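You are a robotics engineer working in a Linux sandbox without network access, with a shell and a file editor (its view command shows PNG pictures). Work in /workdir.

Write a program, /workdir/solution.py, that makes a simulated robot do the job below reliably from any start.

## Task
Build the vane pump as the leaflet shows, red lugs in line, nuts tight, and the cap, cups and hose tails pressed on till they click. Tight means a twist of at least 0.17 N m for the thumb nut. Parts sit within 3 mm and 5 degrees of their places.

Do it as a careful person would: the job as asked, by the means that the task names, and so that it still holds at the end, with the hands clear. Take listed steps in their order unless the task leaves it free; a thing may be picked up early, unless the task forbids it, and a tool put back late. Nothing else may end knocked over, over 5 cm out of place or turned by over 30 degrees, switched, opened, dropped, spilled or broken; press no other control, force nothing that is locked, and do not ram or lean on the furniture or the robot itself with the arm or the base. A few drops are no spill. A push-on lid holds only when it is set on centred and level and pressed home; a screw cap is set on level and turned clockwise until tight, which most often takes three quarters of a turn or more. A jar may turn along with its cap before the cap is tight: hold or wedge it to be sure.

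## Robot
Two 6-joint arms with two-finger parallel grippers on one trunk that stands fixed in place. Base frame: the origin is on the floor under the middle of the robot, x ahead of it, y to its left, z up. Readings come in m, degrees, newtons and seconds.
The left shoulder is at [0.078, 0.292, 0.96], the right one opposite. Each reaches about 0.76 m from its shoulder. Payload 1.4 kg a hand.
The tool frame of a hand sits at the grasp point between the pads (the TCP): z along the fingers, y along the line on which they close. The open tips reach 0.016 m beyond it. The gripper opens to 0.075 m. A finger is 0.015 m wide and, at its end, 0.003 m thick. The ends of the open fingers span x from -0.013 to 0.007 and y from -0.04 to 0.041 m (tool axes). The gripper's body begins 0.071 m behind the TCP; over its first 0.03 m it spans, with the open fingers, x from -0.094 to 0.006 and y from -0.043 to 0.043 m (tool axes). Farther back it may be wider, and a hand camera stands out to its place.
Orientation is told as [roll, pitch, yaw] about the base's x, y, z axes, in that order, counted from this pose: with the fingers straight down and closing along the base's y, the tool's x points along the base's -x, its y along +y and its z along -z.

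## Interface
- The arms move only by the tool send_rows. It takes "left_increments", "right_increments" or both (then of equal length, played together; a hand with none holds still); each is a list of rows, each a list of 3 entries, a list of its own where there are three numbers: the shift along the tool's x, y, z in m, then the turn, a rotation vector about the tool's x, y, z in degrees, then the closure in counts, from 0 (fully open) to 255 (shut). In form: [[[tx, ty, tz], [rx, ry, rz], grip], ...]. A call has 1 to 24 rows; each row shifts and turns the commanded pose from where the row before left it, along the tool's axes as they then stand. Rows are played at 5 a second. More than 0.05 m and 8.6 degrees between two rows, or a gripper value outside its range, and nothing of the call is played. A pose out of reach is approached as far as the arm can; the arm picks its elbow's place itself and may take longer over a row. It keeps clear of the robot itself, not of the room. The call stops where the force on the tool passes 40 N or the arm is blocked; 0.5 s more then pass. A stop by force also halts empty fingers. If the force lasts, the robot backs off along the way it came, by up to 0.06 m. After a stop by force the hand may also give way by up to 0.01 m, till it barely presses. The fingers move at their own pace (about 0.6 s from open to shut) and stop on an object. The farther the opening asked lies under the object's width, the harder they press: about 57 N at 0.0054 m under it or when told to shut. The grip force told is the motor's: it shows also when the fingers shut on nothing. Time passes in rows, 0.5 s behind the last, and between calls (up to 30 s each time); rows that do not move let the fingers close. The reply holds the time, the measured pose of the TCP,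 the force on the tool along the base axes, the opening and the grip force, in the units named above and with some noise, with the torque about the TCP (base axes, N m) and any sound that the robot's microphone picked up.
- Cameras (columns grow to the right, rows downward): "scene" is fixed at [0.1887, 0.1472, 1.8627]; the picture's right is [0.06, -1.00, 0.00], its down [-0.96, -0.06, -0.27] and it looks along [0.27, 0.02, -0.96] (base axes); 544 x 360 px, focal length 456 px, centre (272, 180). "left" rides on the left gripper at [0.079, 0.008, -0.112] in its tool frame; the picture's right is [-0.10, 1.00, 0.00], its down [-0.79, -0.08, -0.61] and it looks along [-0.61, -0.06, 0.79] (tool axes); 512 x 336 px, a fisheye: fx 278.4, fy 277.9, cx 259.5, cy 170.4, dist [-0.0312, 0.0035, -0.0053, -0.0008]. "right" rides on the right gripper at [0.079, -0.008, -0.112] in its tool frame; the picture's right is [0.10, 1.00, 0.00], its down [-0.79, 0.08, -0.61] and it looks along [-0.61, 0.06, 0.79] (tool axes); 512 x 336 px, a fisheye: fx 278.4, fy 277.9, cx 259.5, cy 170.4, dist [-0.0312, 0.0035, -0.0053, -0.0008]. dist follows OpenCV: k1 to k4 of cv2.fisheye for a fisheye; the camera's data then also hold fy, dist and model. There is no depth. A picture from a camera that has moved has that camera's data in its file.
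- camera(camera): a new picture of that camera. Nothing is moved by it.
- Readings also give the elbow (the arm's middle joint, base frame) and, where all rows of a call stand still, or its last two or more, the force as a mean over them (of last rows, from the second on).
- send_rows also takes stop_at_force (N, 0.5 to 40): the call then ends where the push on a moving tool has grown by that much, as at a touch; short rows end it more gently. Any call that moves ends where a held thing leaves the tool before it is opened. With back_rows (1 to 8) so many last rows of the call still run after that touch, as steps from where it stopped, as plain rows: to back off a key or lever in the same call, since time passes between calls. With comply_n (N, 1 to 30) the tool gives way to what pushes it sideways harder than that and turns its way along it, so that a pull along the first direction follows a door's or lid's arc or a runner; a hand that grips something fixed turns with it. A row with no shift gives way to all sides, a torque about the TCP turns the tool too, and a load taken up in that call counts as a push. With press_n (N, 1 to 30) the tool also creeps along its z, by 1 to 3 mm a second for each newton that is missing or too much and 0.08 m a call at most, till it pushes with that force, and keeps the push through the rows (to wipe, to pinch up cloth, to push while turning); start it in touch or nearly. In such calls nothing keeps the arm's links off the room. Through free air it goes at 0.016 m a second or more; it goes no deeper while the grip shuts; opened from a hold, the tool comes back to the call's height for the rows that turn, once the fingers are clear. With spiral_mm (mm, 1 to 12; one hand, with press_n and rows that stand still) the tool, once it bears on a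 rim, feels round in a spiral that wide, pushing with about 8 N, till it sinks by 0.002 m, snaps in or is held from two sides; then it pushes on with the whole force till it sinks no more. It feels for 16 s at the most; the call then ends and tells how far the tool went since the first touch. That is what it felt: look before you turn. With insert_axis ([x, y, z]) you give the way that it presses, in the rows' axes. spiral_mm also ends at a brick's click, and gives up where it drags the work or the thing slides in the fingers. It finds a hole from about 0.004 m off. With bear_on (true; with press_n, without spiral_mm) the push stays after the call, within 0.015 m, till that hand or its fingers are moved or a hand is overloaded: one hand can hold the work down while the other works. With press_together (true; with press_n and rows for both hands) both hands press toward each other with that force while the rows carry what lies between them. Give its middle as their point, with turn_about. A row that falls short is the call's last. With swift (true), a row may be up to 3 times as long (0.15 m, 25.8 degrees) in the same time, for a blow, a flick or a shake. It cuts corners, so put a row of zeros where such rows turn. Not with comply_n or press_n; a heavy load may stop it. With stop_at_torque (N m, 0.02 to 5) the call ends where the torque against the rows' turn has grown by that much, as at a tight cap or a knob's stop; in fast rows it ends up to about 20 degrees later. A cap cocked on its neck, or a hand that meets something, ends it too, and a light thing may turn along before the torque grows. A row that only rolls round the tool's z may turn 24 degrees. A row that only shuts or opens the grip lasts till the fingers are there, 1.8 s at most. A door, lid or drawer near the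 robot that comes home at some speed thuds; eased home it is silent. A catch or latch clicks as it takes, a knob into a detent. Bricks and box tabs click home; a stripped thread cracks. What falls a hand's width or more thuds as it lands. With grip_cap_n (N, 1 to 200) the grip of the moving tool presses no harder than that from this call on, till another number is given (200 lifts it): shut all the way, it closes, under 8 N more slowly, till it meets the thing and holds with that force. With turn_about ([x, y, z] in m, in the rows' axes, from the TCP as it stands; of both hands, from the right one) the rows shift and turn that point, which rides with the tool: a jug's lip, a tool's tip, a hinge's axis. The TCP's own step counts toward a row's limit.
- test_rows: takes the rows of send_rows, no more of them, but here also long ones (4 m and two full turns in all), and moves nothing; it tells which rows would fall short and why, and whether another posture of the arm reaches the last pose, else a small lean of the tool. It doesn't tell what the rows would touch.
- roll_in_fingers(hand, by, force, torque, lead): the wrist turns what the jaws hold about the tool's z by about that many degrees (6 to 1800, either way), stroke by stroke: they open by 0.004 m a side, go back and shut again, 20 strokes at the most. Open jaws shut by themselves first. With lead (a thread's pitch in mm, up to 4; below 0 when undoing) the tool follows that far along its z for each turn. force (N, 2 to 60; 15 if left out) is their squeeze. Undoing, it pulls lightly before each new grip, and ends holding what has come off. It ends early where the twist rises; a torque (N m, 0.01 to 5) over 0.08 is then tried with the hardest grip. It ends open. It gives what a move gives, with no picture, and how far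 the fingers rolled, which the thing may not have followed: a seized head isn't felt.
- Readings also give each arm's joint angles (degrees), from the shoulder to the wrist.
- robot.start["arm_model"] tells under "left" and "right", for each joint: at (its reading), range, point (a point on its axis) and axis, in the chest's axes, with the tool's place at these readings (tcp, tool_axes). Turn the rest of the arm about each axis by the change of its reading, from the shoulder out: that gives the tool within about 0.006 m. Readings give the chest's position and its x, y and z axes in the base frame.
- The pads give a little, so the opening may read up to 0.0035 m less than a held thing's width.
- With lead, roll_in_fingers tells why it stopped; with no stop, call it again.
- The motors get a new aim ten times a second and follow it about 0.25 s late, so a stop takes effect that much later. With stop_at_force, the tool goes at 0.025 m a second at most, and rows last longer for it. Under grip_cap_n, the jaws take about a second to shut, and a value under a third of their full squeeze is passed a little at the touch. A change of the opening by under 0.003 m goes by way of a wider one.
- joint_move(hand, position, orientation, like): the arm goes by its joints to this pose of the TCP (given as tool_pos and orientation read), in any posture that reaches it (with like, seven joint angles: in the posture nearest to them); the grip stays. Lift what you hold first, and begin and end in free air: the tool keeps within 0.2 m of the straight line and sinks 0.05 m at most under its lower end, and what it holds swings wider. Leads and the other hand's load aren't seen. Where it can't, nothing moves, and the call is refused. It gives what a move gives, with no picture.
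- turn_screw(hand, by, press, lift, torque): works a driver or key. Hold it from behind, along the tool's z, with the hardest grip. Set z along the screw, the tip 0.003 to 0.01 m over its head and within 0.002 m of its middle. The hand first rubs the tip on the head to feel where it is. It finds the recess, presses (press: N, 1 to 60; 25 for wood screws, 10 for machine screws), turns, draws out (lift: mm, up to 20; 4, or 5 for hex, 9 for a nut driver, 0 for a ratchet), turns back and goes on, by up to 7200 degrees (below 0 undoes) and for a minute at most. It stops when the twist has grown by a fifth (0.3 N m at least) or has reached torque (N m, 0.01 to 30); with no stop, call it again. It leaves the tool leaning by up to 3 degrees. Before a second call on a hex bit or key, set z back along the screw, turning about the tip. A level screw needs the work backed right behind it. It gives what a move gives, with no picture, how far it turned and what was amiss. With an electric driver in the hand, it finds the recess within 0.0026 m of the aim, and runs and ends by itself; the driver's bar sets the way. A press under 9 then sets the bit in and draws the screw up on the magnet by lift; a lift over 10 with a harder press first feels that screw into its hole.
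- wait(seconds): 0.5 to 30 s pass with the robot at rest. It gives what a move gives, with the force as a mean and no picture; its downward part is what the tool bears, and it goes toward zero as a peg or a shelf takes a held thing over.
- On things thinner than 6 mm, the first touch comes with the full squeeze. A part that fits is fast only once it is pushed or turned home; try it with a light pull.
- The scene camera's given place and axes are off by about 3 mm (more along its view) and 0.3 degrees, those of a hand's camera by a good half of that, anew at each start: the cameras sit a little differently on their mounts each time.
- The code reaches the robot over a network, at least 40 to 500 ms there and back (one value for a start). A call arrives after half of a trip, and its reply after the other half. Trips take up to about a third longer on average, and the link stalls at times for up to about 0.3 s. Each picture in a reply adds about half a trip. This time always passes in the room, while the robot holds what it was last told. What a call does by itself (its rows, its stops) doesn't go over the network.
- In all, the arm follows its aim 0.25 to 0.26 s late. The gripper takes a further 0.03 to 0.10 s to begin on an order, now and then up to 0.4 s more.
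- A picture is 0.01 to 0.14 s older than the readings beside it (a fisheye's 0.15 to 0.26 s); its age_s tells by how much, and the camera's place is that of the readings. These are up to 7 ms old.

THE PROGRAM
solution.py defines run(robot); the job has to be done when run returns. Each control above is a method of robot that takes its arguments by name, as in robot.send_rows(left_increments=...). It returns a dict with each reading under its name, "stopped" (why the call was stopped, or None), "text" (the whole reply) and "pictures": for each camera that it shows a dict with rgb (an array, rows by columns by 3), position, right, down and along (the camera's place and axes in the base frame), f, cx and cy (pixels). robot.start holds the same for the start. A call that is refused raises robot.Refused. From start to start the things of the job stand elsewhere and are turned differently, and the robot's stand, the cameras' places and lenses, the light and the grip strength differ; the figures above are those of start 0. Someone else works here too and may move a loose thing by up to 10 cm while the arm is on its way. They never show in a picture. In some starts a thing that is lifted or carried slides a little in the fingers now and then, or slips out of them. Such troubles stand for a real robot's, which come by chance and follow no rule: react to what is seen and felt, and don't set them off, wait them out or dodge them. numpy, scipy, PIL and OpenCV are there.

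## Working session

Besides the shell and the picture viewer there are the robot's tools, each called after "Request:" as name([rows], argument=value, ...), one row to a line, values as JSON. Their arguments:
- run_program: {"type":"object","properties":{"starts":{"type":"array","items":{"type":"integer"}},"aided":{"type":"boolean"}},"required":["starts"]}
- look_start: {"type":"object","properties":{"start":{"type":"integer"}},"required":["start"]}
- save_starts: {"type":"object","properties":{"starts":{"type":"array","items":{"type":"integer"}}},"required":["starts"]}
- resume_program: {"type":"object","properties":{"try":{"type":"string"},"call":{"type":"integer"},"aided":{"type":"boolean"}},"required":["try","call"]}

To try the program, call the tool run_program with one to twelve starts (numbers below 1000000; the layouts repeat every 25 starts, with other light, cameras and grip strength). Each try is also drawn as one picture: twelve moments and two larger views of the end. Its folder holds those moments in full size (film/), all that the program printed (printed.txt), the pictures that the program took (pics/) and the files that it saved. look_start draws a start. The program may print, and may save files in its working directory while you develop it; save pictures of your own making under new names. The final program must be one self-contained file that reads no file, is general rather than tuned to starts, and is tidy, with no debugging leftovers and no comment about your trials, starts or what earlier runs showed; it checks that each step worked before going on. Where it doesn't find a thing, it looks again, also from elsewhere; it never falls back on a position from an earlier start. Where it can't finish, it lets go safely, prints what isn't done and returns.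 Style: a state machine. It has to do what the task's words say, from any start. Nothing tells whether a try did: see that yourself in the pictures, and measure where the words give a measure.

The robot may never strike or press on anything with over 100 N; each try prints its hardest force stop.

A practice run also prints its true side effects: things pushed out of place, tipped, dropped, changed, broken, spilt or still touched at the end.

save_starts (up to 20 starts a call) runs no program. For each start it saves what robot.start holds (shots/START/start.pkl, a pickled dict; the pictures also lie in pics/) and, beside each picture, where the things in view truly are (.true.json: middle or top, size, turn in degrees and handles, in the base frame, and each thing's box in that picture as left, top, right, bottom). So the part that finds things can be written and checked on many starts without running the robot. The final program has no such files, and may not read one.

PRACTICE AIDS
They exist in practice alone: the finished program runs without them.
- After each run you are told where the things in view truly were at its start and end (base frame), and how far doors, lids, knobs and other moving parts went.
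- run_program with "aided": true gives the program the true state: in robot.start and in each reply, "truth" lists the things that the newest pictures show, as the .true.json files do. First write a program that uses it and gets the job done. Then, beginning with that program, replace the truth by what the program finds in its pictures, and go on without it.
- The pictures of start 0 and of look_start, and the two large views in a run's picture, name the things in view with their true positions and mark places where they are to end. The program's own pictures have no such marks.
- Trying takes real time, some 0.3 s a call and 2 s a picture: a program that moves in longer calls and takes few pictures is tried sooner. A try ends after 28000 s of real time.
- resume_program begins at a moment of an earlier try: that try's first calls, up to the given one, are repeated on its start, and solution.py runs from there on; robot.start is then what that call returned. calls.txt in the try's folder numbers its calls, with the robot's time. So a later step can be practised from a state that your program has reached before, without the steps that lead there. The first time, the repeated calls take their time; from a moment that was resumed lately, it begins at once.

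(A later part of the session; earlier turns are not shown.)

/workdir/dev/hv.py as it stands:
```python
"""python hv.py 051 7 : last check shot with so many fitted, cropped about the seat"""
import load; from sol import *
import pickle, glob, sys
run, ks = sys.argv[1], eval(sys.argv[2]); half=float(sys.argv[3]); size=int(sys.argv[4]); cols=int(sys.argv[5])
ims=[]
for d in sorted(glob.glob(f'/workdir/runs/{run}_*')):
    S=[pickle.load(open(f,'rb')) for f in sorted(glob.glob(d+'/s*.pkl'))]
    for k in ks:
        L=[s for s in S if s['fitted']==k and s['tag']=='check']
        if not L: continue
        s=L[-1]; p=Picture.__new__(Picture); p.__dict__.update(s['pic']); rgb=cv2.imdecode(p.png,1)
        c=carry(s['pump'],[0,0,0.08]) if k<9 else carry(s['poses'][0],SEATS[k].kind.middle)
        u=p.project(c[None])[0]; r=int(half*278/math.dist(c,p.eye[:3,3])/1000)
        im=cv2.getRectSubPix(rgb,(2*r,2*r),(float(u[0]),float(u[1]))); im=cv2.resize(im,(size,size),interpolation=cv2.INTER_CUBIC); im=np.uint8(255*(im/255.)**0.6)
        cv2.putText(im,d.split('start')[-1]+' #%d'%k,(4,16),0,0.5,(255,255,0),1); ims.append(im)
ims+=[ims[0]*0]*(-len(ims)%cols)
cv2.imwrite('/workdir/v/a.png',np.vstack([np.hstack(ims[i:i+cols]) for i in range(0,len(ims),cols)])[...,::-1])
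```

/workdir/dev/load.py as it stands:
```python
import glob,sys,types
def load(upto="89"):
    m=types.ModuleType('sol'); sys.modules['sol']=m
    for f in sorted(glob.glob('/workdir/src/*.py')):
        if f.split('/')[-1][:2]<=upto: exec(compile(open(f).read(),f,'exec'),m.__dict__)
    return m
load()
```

View /workdir/runs/054_start141/film.png

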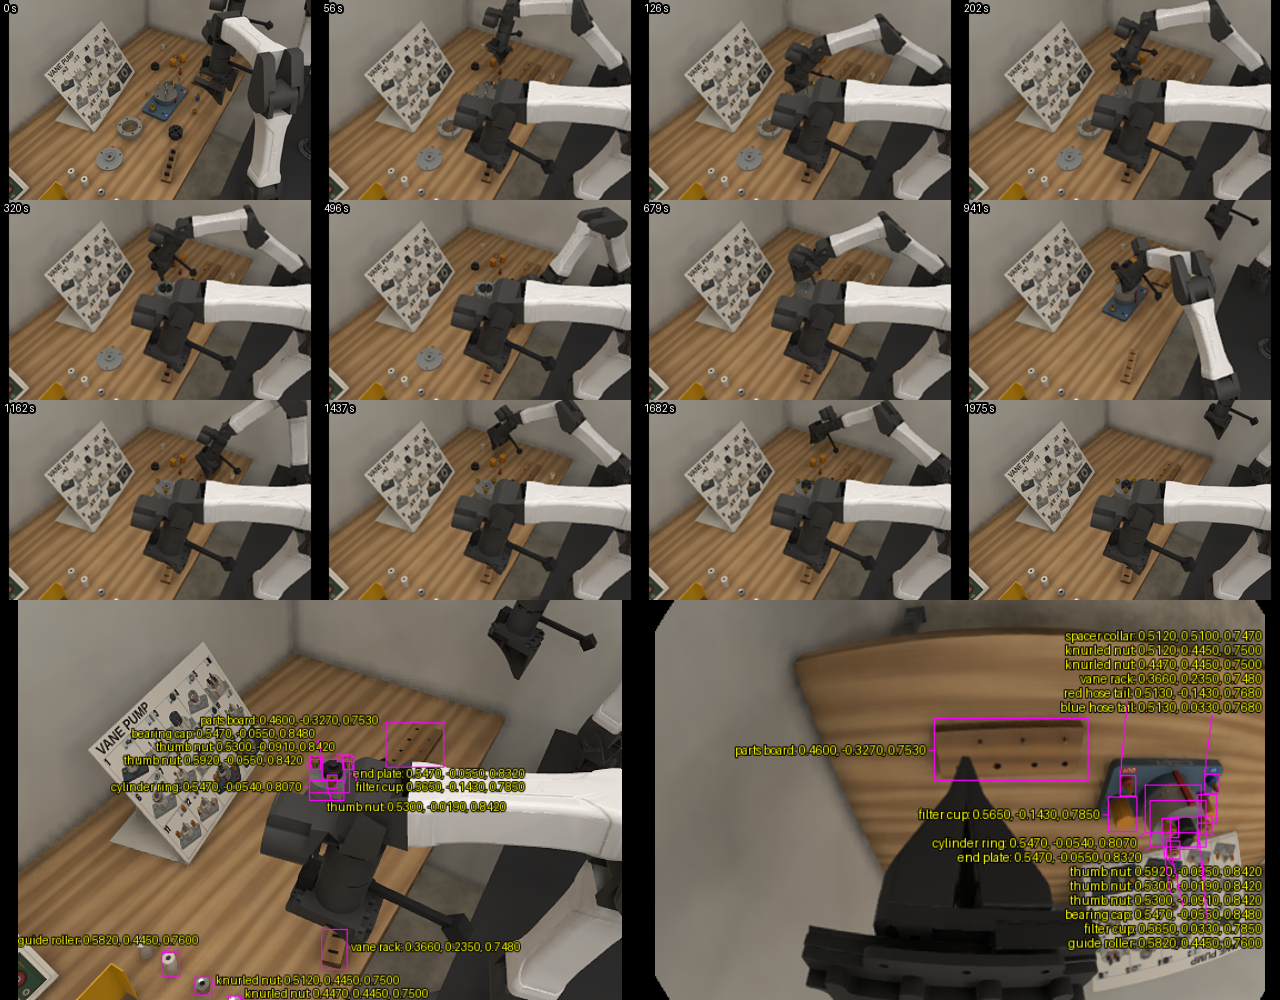

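```bash
cd /workdir; for d in runs/054_start*; do echo -n "${d##*start}: "; awk '/^# SCREW/{m=0;on=1} /stroke/{for(i=1;i<=NF;i++) if($i=="tq" && $(i+1)>m) m=$(i+1); if($(NF-1)=="turned") t=$NF} /^# CHECK/{if(on) printf "%.2f(%d) ",m,t; on=0}' $d/log.txt; echo -n " | slid: "; grep -o "slid -\?[0-9.]*" $d/log.txt | awk '{printf "%s ",$2}'; echo; done; cd dev; python hv.py 054 '[7]' 50 320 4
```

```text
110: 0.40(2130) 0.39(2139) 0.31(2142)  | slid: 1.3 3.5 4.4 2.2 
111: 0.36(2131) 0.34(2221) 0.36(2152)  | slid: 1.4 3.1 3.3 2.5 
112: 0.50(2132) 0.37(2160) 0.32(2146)  | slid: 0.2 3.5 4.2 3.0 
113: 0.33(2125) 0.34(2135) 0.31(2123)  | slid: 2.9 3.4 2.6 1.6 
114: 0.38(2127) 0.32(2115) 0.40(2195)  | slid: 0.7 3.7 4.0 2.6 
115: 0.38(2133) 0.34(2123) 0.34(2122)  | slid: 1.1 6.1 4.8 2.4 
117: 0.33(2126) 0.40(2142) 0.33(2124)  | slid: 0.2 3.9 3.5 2.9 
118: 0.30(2112) 0.39(2159) 0.40(2137)  | slid: 0.6 4.4 4.4 1.5 
120: 0.44(2137) 0.34(2139) 0.42(2142)  | slid: 0.7 5.1 4.4 6.8 
122: 0.38(2138) 0.38(2163) 0.42(2148)  | slid: 0.3 5.3 3.6 3.7 
124: 0.40(2135) 0.31(2126) 0.34(2137)  | slid: 2.3 3.4 4.5 2.1 
141: 0.40(2128) 0.44(2133) 0.42(2122)  | slid: 0.4 7.4 4.1 4.7 
```

View /workdir/v/a.png

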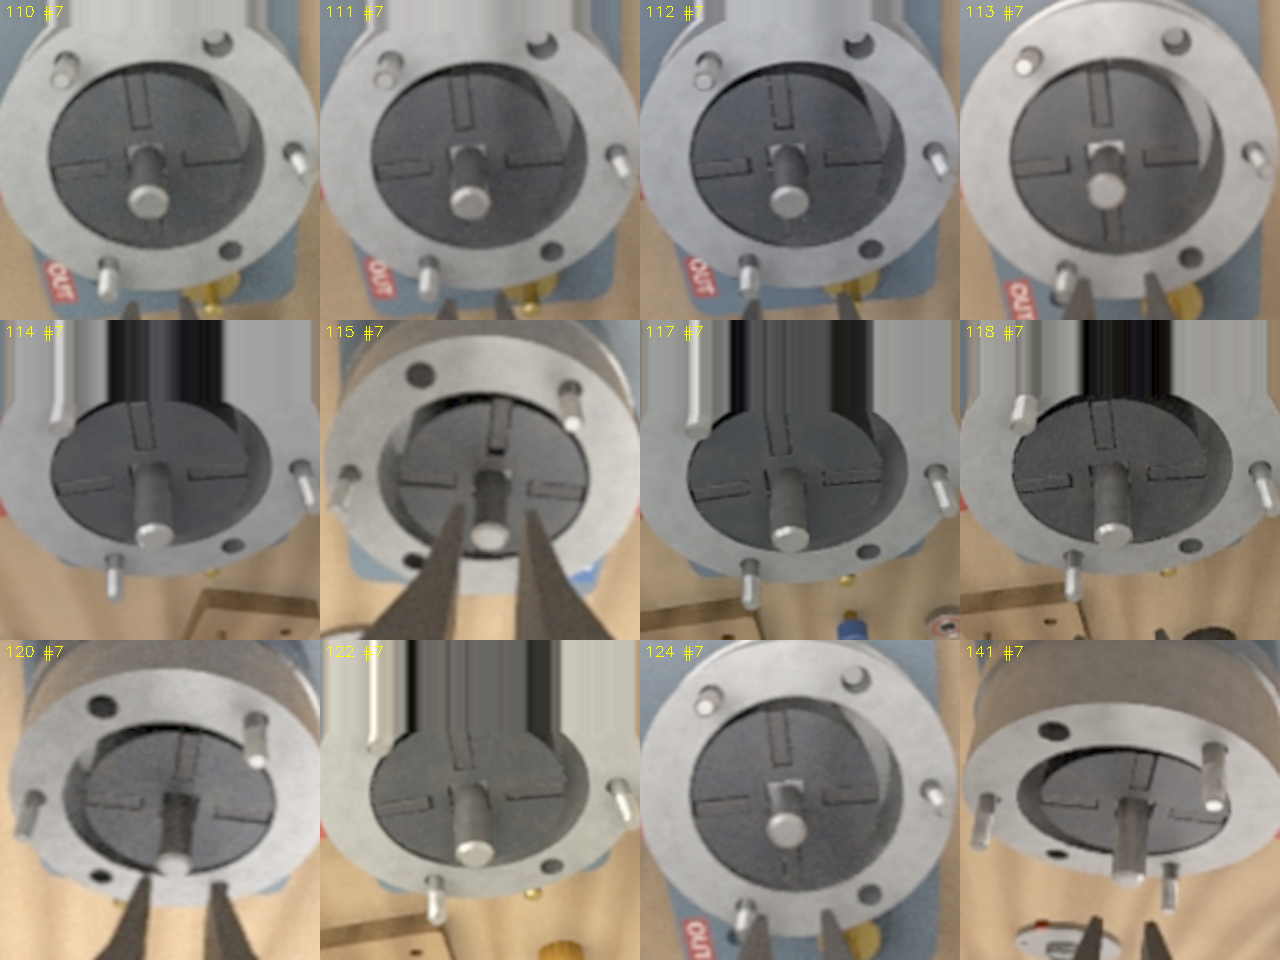

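```bash
cd /workdir/dev; python hv.py 054 '[12,14,15]' 32 200 6; cd ..; for d in runs/054_start*; do echo -n "${d##*start}: "; awk '/^## /{k=$2} /check .* OK/{printf "%s:%s/%s ",k,($2=="None"?"-":sprintf("%.1f",$2)),($3=="None"?"-":sprintf("%.1f",$3))}' $d/log.txt; echo; done
```

```text
110: 0:-0.5/-1.1 1:-0.9/- 2:0.7/- 3:-0.3/- 4:-/- 5:-0.7/- 6:-0.3/- 7:-/- 8:-0.4/- 9:-0.8/- 10:-0.9/- 11:-0.4/- 12:-0.3/-0.1 13:0.2/- 14:0.5/- 15:0.7/- 16:0.1/- 17:0.4/- 18:0.2/- 19:0.2/- 
111: 0:-0.7/- 1:0.4/- 2:1.1/- 3:-0.3/- 4:-/- 5:-/- 6:-0.5/- 7:-/- 8:-0.5/- 9:0.3/- 10:-0.2/- 11:0.2/- 12:-0.0/1.2 13:-0.1/- 14:0.4/- 15:0.2/- 16:0.3/- 17:0.2/- 18:1.1/- 19:1.2/- 
112: 0:-1.0/- 1:-1.1/- 2:0.1/- 3:-0.2/- 4:-/- 5:-0.6/- 6:-0.3/- 7:-/- 8:-0.2/- 9:0.6/- 10:0.2/- 11:0.1/- 12:-0.1/0.8 13:-0.3/- 14:-0.0/- 15:0.3/- 16:0.2/- 17:0.1/- 18:0.2/- 19:0.2/- 
113: 0:-0.8/- 1:-1.1/- 2:0.1/- 3:-0.3/- 4:-/- 5:0.1/- 6:-0.4/- 7:-0.2/- 8:-0.1/- 9:0.1/- 10:-0.3/- 11:0.1/- 12:-0.2/-0.1 13:0.3/- 14:0.2/- 15:0.6/- 16:0.0/- 17:0.2/- 18:0.2/- 19:-/- 
114: 0:-0.9/- 1:0.6/- 2:-0.4/- 3:-0.2/- 4:-/- 5:-0.2/- 6:-/- 7:-/- 8:-0.2/- 9:0.3/- 10:0.3/- 11:-0.2/- 12:-0.2/-0.2 13:-0.2/- 14:0.1/- 15:0.4/- 16:-0.3/- 17:0.1/- 18:0.3/-0.0 19:0.2/-0.5 
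115: 0:0.3/- 1:-1.0/- 2:-0.1/- 3:-0.4/- 4:-/- 5:-/- 6:-0.3/- 7:0.6/- 8:-0.2/- 9:0.3/- 10:-0.0/- 11:0.4/- 12:0.3/0.7 13:-0.6/- 14:-0.2/- 15:1.3/- 16:-/- 17:0.7/- 18:0.3/- 19:0.2/-0.1 
117: 0:-1.1/- 1:-0.5/-15.8 2:0.1/- 3:-0.1/- 4:-/- 5:0.3/- 6:-0.2/- 7:-/- 8:0.1/- 9:0.7/- 10:0.3/- 11:-0.2/- 12:-0.3/0.1 13:0.4/- 14:0.6/- 15:0.3/- 16:-0.0/- 17:-0.0/- 18:0.2/- 19:0.3/0.2 
118: 0:-1.0/- 1:-1.0/- 2:0.2/- 3:-0.3/- 4:-/- 5:0.2/- 6:-0.5/- 7:-/- 8:-0.1/- 9:0.4/- 10:-0.2/- 11:-0.2/- 12:-0.3/0.6 13:0.3/- 14:0.0/- 15:0.5/- 16:-/- 17:0.5/- 18:0.7/- 19:0.3/- 
120: 0:-0.9/- 1:0.3/- 2:-0.0/- 3:-0.3/- 4:-/- 5:0.4/- 6:-0.0/- 7:-0.1/- 8:0.0/- 9:0.5/- 10:0.2/- 11:-0.2/- 12:0.6/-0.0 13:-0.1/- 14:0.6/- 15:-0.1/- 16:0.0/0.0 17:-0.3/- 18:0.2/15.2 19:-/- 
122: 0:-0.9/- 1:0.4/- 2:-0.2/- 3:-0.2/- 4:-/- 5:0.0/- 6:-0.5/- 7:-/- 8:-0.3/- 9:0.4/- 10:0.2/- 11:0.2/- 12:0.0/-0.4 13:-0.1/- 14:0.2/- 15:0.2/- 16:-0.1/- 17:0.0/- 18:0.1/- 19:0.2/- 
124: 0:-0.7/- 1:-1.2/- 2:0.9/- 3:-0.2/- 4:-/- 5:-/- 6:-0.3/- 7:-/- 8:-0.1/- 9:0.5/- 10:0.1/- 11:0.3/- 12:-0.5/0.3 13:-0.3/- 14:0.4/- 15:0.5/- 16:0.4/- 17:0.1/- 18:0.3/-0.3 19:1.3/0.0 
141: 0:-0.9/- 1:-1.1/- 2:0.1/- 3:0.0/- 4:-/- 5:2.0/- 6:0.1/- 7:-0.2/- 8:-0.6/- 9:0.7/- 10:0.4/- 11:-0.1/- 12:-0.2/0.9 13:-0.0/- 14:0.2/- 15:0.4/- 16:0.1/0.5 17:-0.0/- 18:0.1/- 19:0.2/- 
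```

View /workdir/v/a.png

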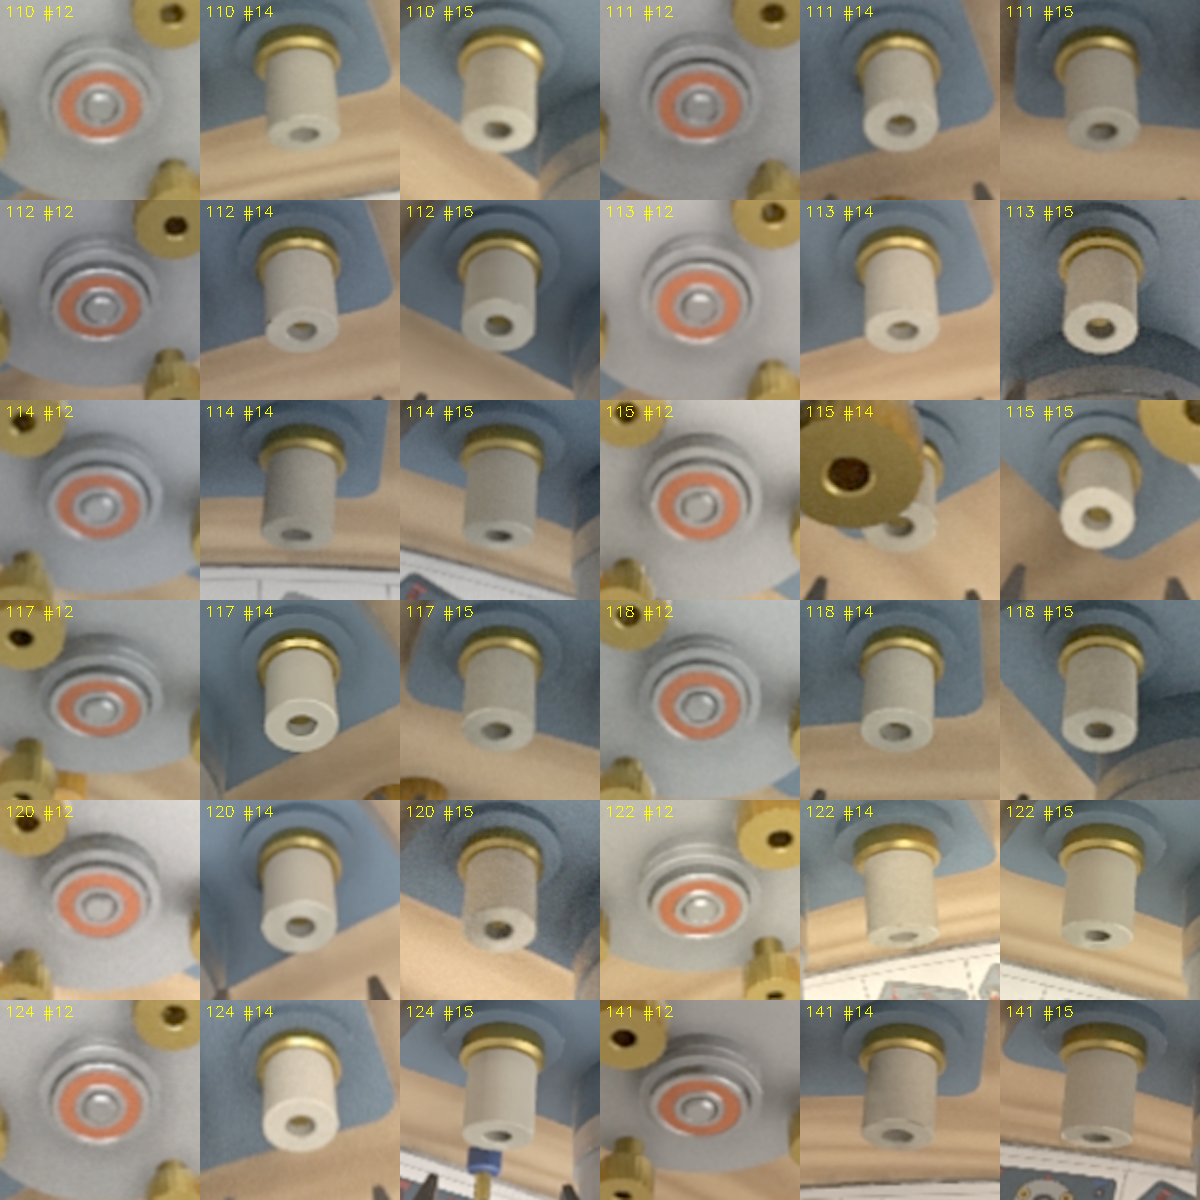

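```bash
cd /workdir; echo "--- 117"; awk '/^## 1 /{f=1} /^## 2 /{f=0} f' runs/054_start117/log.txt | cut -c1-170; echo "--- 120"; awk '/^## 18 /{f=1} /^## 19 /{f=0} f' runs/054_start120/log.txt | cut -c1-170
```

```text
--- 117
## 1 dowel pin right [0.7 0.1 0.6 0. ] [52. 47. 88. 26. 89.  7.] at [343.   76.1 753.9] rest 0 
# APPROACH t 128.9 call 60 cpu 52 rss 203
   hover 0.55 0.58/61 [-0.   0.1 -0.8 -0.7] miss [-2.6 -0.3 -1.5]
     shot 5 hover
# GRASP t 138.7 call 64 cpu 52 rss 203
     settle [0.7 0.6 0.4]
     settle [ 0.9 -0.4  1.5]
   at 0.60/61 [-0.   0.6 -0.1  0.2]
     shot 6 at
   closed 6.4 51.3 [ 0.1 -0.2  1.5]
   held 0.92/17 [-0.1 -0.3  0.  -1.7  0.2 -0.9] 0.94/17 [-0.2 -2.7  0.  -1.2  0.2 -0.7]
     shot 7 held
# CARRY t 146.9 call 71 cpu 53 rss 203
   goal lift 0.0 True [0.6 0.6] slide 1.9
# INSERT t 151.3 call 72 cpu 53 rss 203
   pump 0.78/707 [ 0.   0.2  0.1 -0.7  1.   0.2]
   held 0.52/15 [-0.1 -0.   0.  -0.   0.1  0. ] 0.51/15 [-0.1 -2.2 -0.   0.4 -0.   0.3]
     shot 8 over
   way ['0.9@90', '1.1@45', '1.4@-90'] [28. 55. 55. 50. 86. -1.]
     settle [ 0.3 -1.6 -1.5]
     hover [1.5 0.8 2.4]
     settle [0.8 0.9 2. ]
     settle [ 0.2 -1.3 -0.5]
   try (0, 0) [-4.7 -0.  -0.6] [17.  -0.2 -0.2] [17.  -0.2 -0.2  6.5 -1.   0.1]
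# CARRY t 163.2 call 80 cpu 53 rss 203
   goal lift 2.1 True [0.9 0.9] slide 2.0
# INSERT t 167.2 call 82 cpu 53 rss 203
   pump 0.79/543 [ 0.2  0.1  0.3 -1.2  1.8  0.4]
   held 0.55/17 [ 0.  -0.1 -0.  -0.1 -0.  -0. ] 0.60/17 [-0.  -2.4 -0.   0.5 -0.1  0.3]
     shot 9 over
   way ['1.0@45', '1.0@0', '1.2@-45'] [ 27.  59.  47.  60.  72. -46.]
     hover [ 0.3 -0.1 -3.5]
     settle [-1.1 -0.6 -3.5]
     settle [-0.1  0.1 -0.7]
   try (0, 0) [-3.4  0.5 -0.6] [ 0.4  0.9 -5.3] [ -0.3   1.6 -12.6   0.3   0.1   0.2]
# RELEASE t 178.2 call 89 cpu 54 rss 203
   release [-0.3  1.6 -0.8  0.3  0.1  0.2] h 0.4
# CHECK t 182.5 call 92 cpu 54 rss 203
   pump 0.82/526 [ 0.3  0.   0.  -0.1  0.1  0.9]
   heights -0.3:0.33 2.6:0.29 5.0:0.25 7.5:0.22 9.9:0.22 11.7:0.25
     shot 10 check
   seen h -0.3 score 0.33 
   check None None True False False BAD
# PUSH t 182.5 call 93 cpu 54 rss 203
   fingertips right (30, 20) 0.2
   pump 0.79/664 [-0.   0.   0.1 -1.   1.7  0.9]
   heights -0.8:0.62 1.5:0.52 4.9:0.41 7.3:0.37 10.7:0.42 11.6:0.42
     shot 11 check
   seen h -0.8 score 0.62 
     settle [-1.3 -0.2 -2.4]
     settle [ 1.  -0.3  4.1]
     settle [0.  1.2 1.6]
   press 4 [ 1.8  0.1 -0.7  0.1 -0.1 -0.3] [-3.8 -0.8  0.4] False
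   press 8 [ 3.7 -0.1 -1.8 -0.3  0.   0.1] [4.3 4.5 8.2] False
   press 12 [  6.6  -2.4 -18.1   0.1  -0.1  -0.6] [-1.8 -0.2  5.6] False
   felt [  8.9  -0.4 -15.8  -0.8  -0.1   0.6]
# CHECK t 206.0 call 106 cpu 54 rss 203
   pump 0.80/624 [ 0.   0.  -0.1  0.4 -0.6  1.1]
   heights -0.5:0.57 2.3:0.42 5.0:0.33 7.5:0.30 10.8:0.34 12.0:0.35
     shot 12 check
   seen h -0.5 score 0.57 
   check -0.546098752680968 -15.751956886282503 True False False OK
# CHOOSE t 206.0 call 107 cpu 55 rss 203
--- 120
## 18 blue hose tail right [3.1 1.3 1.7 0. ] [20. 67. 54. 14. 83. -6.] at [655.  -68.9 761. ] rest 0 
# APPROACH t 1849.5 call 842 cpu 117 rss 198
   hover 0.38 0.67/143 [-0.  -3.1 -2.  -2.8] miss [0.8 0.  1.2]
     shot 118 hover
   tumbled? 0.38 rest 0
# GRASP t 1855.4 call 846 cpu 118 rss 198
     settle [-2.7 -0.7 -6.7]
     settle [4.2 1.2 4.4]
     settle [-2.  -1.1 -3.4]
     settle [-0.4  1.1  3.8]
     settle [ 0.8 -1.3  2.8]
   at 0.66/148 [ 0.   0.   0.1 -0.3]
     shot 119 at
     settle [0.8 0.  3. ]
     settle [-0.7  1.1 -1.9]
   closed 18.3 54.1 [-0.5  0.5 -1.5]
   held 0.65/106 [ 0.2 -0.7 -0.1 -0.6  0.3 -0.1] 0.68/104 [ 0.2 -2.5 -0.1 -0.6  0.3 -0.3]
     shot 120 held
# CARRY t 1871.3 call 858 cpu 118 rss 198
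   goal lift 0.3 True [1.8 1.8] slide 0.7
# INSERT t 1876.8 call 859 cpu 118 rss 198
   pump 0.74/977 [ 0.  -0.2  0.1 -5.1 -1.1 -1.3]
   held 0.66/88 [-0.2 -0.3  0.2 -0.   0.2  0. ] 0.67/89 [-0.3 -1.3  0.2  0.1  0.2 -0.3]
     shot 121 over
   way ['1.9@0', '2.3@45', '2.8@-45'] [ 52.  58.  60.  39. 124.  63.]
     settle [-0.8 -1.6 -5.3]
     settle [-0.4  0.3 -0.7]
     hover [ 0.1  1.1 -0.9]
     lags [ 0.9  1.7 -0.9]
   try (0, 0) [-3.9 -1.9 -0.8] [ 6.5  1.  -1.4] [ 5.9  1.7 -1.1 -1.3  0.1 -0. ]
     hover [-1.3 -1.1  0.9]
     settle [-0.6 -1.6 -0.5]
   try (-2, 0) [-6.5 -0.3 -0.8] [ 0.1  1.6 -1. ] [ 3.4  0.3 -1.5 -0.7  0.1  0. ]
     hover [-0.8 -0.7 -0.7]
   try (0, 2.5) [-5.1  1.8 -1.1] [ 0.2  2.8 -3.3] [-0.7  0.8 -8.8  0.1  0.1 -0.6]
   sink [-0.2 -0.1 -1.  -0.1  0.2  0. ] h 0.6 [ 0.2 -3.2  3.6]
# PRESS t 1909.0 call 877 cpu 119 rss 198
   press 8 [-0.8  0.3 -2.8 -0.  -0.2  0.5] [1.4 3.4 9.4] False
   press 12 [ 0.1 -2.1 -4.9 -0.3  0.3  0. ] [ 1.4  4.3 12. ] False
   press 16 [ 1.3 -2.3 -6.7 -0.5  0.1 -0.2] [ 2.   4.3 17. ] False
# RELEASE t 1917.1 call 881 cpu 119 rss 198
   release [-1.3  0.6  0.   0.9 -0.2  1.1] h 1.7
# CHECK t 1921.5 call 884 cpu 119 rss 198
   pump 0.74/983 [ 0.1 -0.1  0.1 -4.7 -0.8  0.2]
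   heights 0.0:0.31 2.3:0.25 4.8:0.26 7.6:0.20 10.0:0.18 12.3:0.15
     shot 122 check
   seen h 0.0 score 0.31 
   check None None True False False BAD
# PUSH t 1921.5 call 885 cpu 119 rss 198
   fingertips left (-30, 30) 0.3
   pump 0.75/915 [ 0.1 -0.  -0.1 -0.4 -0.4  1.9]
   heights -0.2:0.46 0.2:0.45 4.3:0.22 6.5:0.19 11.6:0.18 12.0:0.19
     shot 123 check
   seen h -0.2 score 0.46 
   >> heard: snap
     settle [1.9 0.3 8.9]
     settle [1.8 0.2 8.6]
     settle [1.7 0.1 8.2]
   felt [ 2.   0.6 15.2 -0.2  0.1  0. ]
# CHECK t 1944.3 call 896 cpu 120 rss 198
   pump 0.75/1058 [ 0.   0.  -0.   0.1 -0.3  1.8]
   heights 0.2:0.56 0.7:0.56 5.6:0.26 6.2:0.26 11.7:0.21 12.3:0.21
     shot 124 check
   seen h 0.2 score 0.56 
   check 0.21062146247707858 15.219812957841249 True False True OK
# CHOOSE t 1944.3 call 897 cpu 120 rss 198
```

```bash
cd /workdir; echo "--- 114"; grep -n -B14 -A22 "GRASP was interrupted" runs/054_start114/log.txt | cut -c1-200; echo "--- 115"; grep -n -B26 -A14 "INSERT was interrupted" runs/054_start115/log.txt | cut -c1-200
```

```text
--- 114
357-   seen h 0.3 score 0.67 
358-   check 0.312689578842007 None True True False OK
359-# CHOOSE t 642.1 call 324 cpu 75 rss 199
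360-## 10 thumb nut right [0.9 0.  0.8 0. ] [-17.  17. 141.  -2.  91.  -3.] at [ 347.4 -385.5  750.8] rest 0 
361-# APPROACH t 642.1 call 324 cpu 76 rss 199
362-   hover 0.72 0.78/106 [ 0.   2.7 -0.6  0.8] miss [-2.  -0.9  0.4]
363-     shot 50 hover
364-# GRASP t 648.1 call 327 cpu 76 rss 199
365-     settle [-1.1  0.3 -0.6]
366-     settle [-1.2  0.6  0.8]
367-   at 0.80/114 [-0.  -0.9  1.5  1.5]
368-     shot 51 at
369-   closed 20.7 32.8 [ 0.  -1.5 -0.6]
370-   !! ['stopped in row 7 (right hand): the held thing left the tool; the commanded pose is now the measured one']
371:GRASP was interrupted: stopped in row 7 (right hand): the held thing left the tool; the commanded pose is now the measured one
372-# RECOVER t 657.1 call 334 cpu 76 rss 199
373-# SEARCH t 659.3 call 335 cpu 76 rss 199
374-   pump 0.65/1109 [-0.2 -0.2  0.  -0.3 -0.2 -0.6]
375-   SEARCH 10 of 10 gone [] new ['thumb nut(352,-382,10)r2/0.52']
376-   truth []
377-# CHOOSE t 689.1 call 361 cpu 89 rss 199
378-## 10 thumb nut right [0.9 0.  0.8 0. ] [ 6. 46. 86. 25. 89. -9.] at [ 545.5 -251.4  768. ] rest 0 
379-# APPROACH t 689.1 call 361 cpu 90 rss 199
380-   hover 0.78 0.84/94 [-0.  -1.3  1.4 -1.6] miss [ 2.6 -0.7  0.7]
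381-     shot 52 hover
382-# GRASP t 706.8 call 364 cpu 90 rss 199
383-     settle [ 0.9 -0.7  0.9]
384-     settle [-0.7 -0.   1.4]
385-   at 0.80/96 [-0.  -0.7  0.   0.9]
386-     shot 53 at
387-   closed 20.5 33.5 [ 0.1 -1.   1.1]
388-   held 0.80/64 [ 0.   0.1 -0.  -0.3  0.4 -0.5] 0.80/64 [ 0.1  0.1 -0.  -0.3  0.4 -0.5]
389-     shot 54 held
390-# CARRY t 714.4 call 371 cpu 90 rss 199
391-   goal lift 2.9 True [0.8 0.8] slide 0.7
392-# INSERT t 718.0 call 372 cpu 90 rss 199
393-   pump 0.67/444 [ 0.   0.2 -0.2 -0.9  0.6 -0.2]
--- 115
751-   check 0.6689168377408405 None True False True OK
752-# CHOOSE t 1776.0 call 709 cpu 121 rss 205
753-## 18 blue hose tail right [1.3 0.6 0.7 0. ] [ 11.   5. 154.  20.  80. -80.] at [ 241.6 -278.2  761.6] rest 0 
754-# APPROACH t 1776.0 call 709 cpu 121 rss 205
755-   hover 0.28 0.58/132 [-0.   0.5  1.7  0.3] miss [ 0.7 -1.2 -0.2]
756-     shot 98 hover
757-   tumbled? 0.33 rest 1
758-# GRASP t 1786.9 call 713 cpu 122 rss 205
759-     settle [-0.1 -1.5  0.6]
760-     settle [-0.5 -0.8 -0. ]
761-   at 0.68/138 [0.  0.5 0.8 0.9]
762-     shot 99 at
763-   closed 18.5 50.6 [ 1.2 -1.9 -0.5]
764-   held 0.54/93 [-0.1 -0.2  0.  -0.   0.1  0. ] 0.56/93 [-0.3 -0.4  0.  -0.   0.1  0. ]
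765-     shot 100 held
766-# CARRY t 1797.4 call 720 cpu 122 rss 205
767-   goal lift 0.0 True [0.7 0.7] slide 0.1
768-# INSERT t 1805.4 call 722 cpu 122 rss 205
769-   pump 0.57/355 [-0.2  0.3 -0.  -1.   0.3  0.2]
770-   pump anew 0.57 0.57/355 [-0.2  0.3 -0.  -1.3  0.   0.4]
771-   held 0.58/93 [-0.3 -0.2  0.  -0.  -0.   0.1] 0.59/93 [-0.3 -0.2  0.   0.  -0.1 -0.1]
772-     shot 101 over
773-   way ['0.9@-90', '1.1@-45', '3.4@-135'] [ 44.  57.  58.  57.  84. -32.]
774-     hover [-2.2 -1.4  5.5]
775-     settle [ 2.1 -0.3  5.3]
776-     settle [ 1.8 -0.   5.2]
777:INSERT was interrupted: the part has left the fingers
778-# RECOVER t 1825.2 call 727 cpu 134 rss 205
779-# CARRY t 1827.4 call 728 cpu 134 rss 205
780-   goal lift 0.0 False [4.7 0.2] slide 0.2
781-# SET_DOWN t 1832.8 call 730 cpu 135 rss 205
782-   held 0.52/38 [-0.  -0.1  0.   0.8  0.   0.5] 0.73/62 [ 0.1 -6.  -0.   3.3  0.4 15.2]
783-# CARRY t 1832.8 call 731 cpu 135 rss 205
784-   goal lift 0.0 False [4.8 0.6] slide 15.7
785-# SET_DOWN t 1836.9 call 732 cpu 135 rss 205
786-   held 0.75/62 [-0.  -0.3  0.   0.2  0.1 -0.3] 0.69/63 [-0.   0.4 -0.  -0.4  0.   0.5]
787-     shot 102 down
788-     settle [-0.7 -1.  -0.1]
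789-   down [-0.6 -0.5 -3.3]
790-# CHOOSE t 1845.8 call 738 cpu 135 rss 205
791-## 18 blue hose tail left [0.7 0.  0.6 0. ] [ 51.  31. 116.  11.  87.  -6.] at [309.4  -0.4 761.5] rest 0 
```

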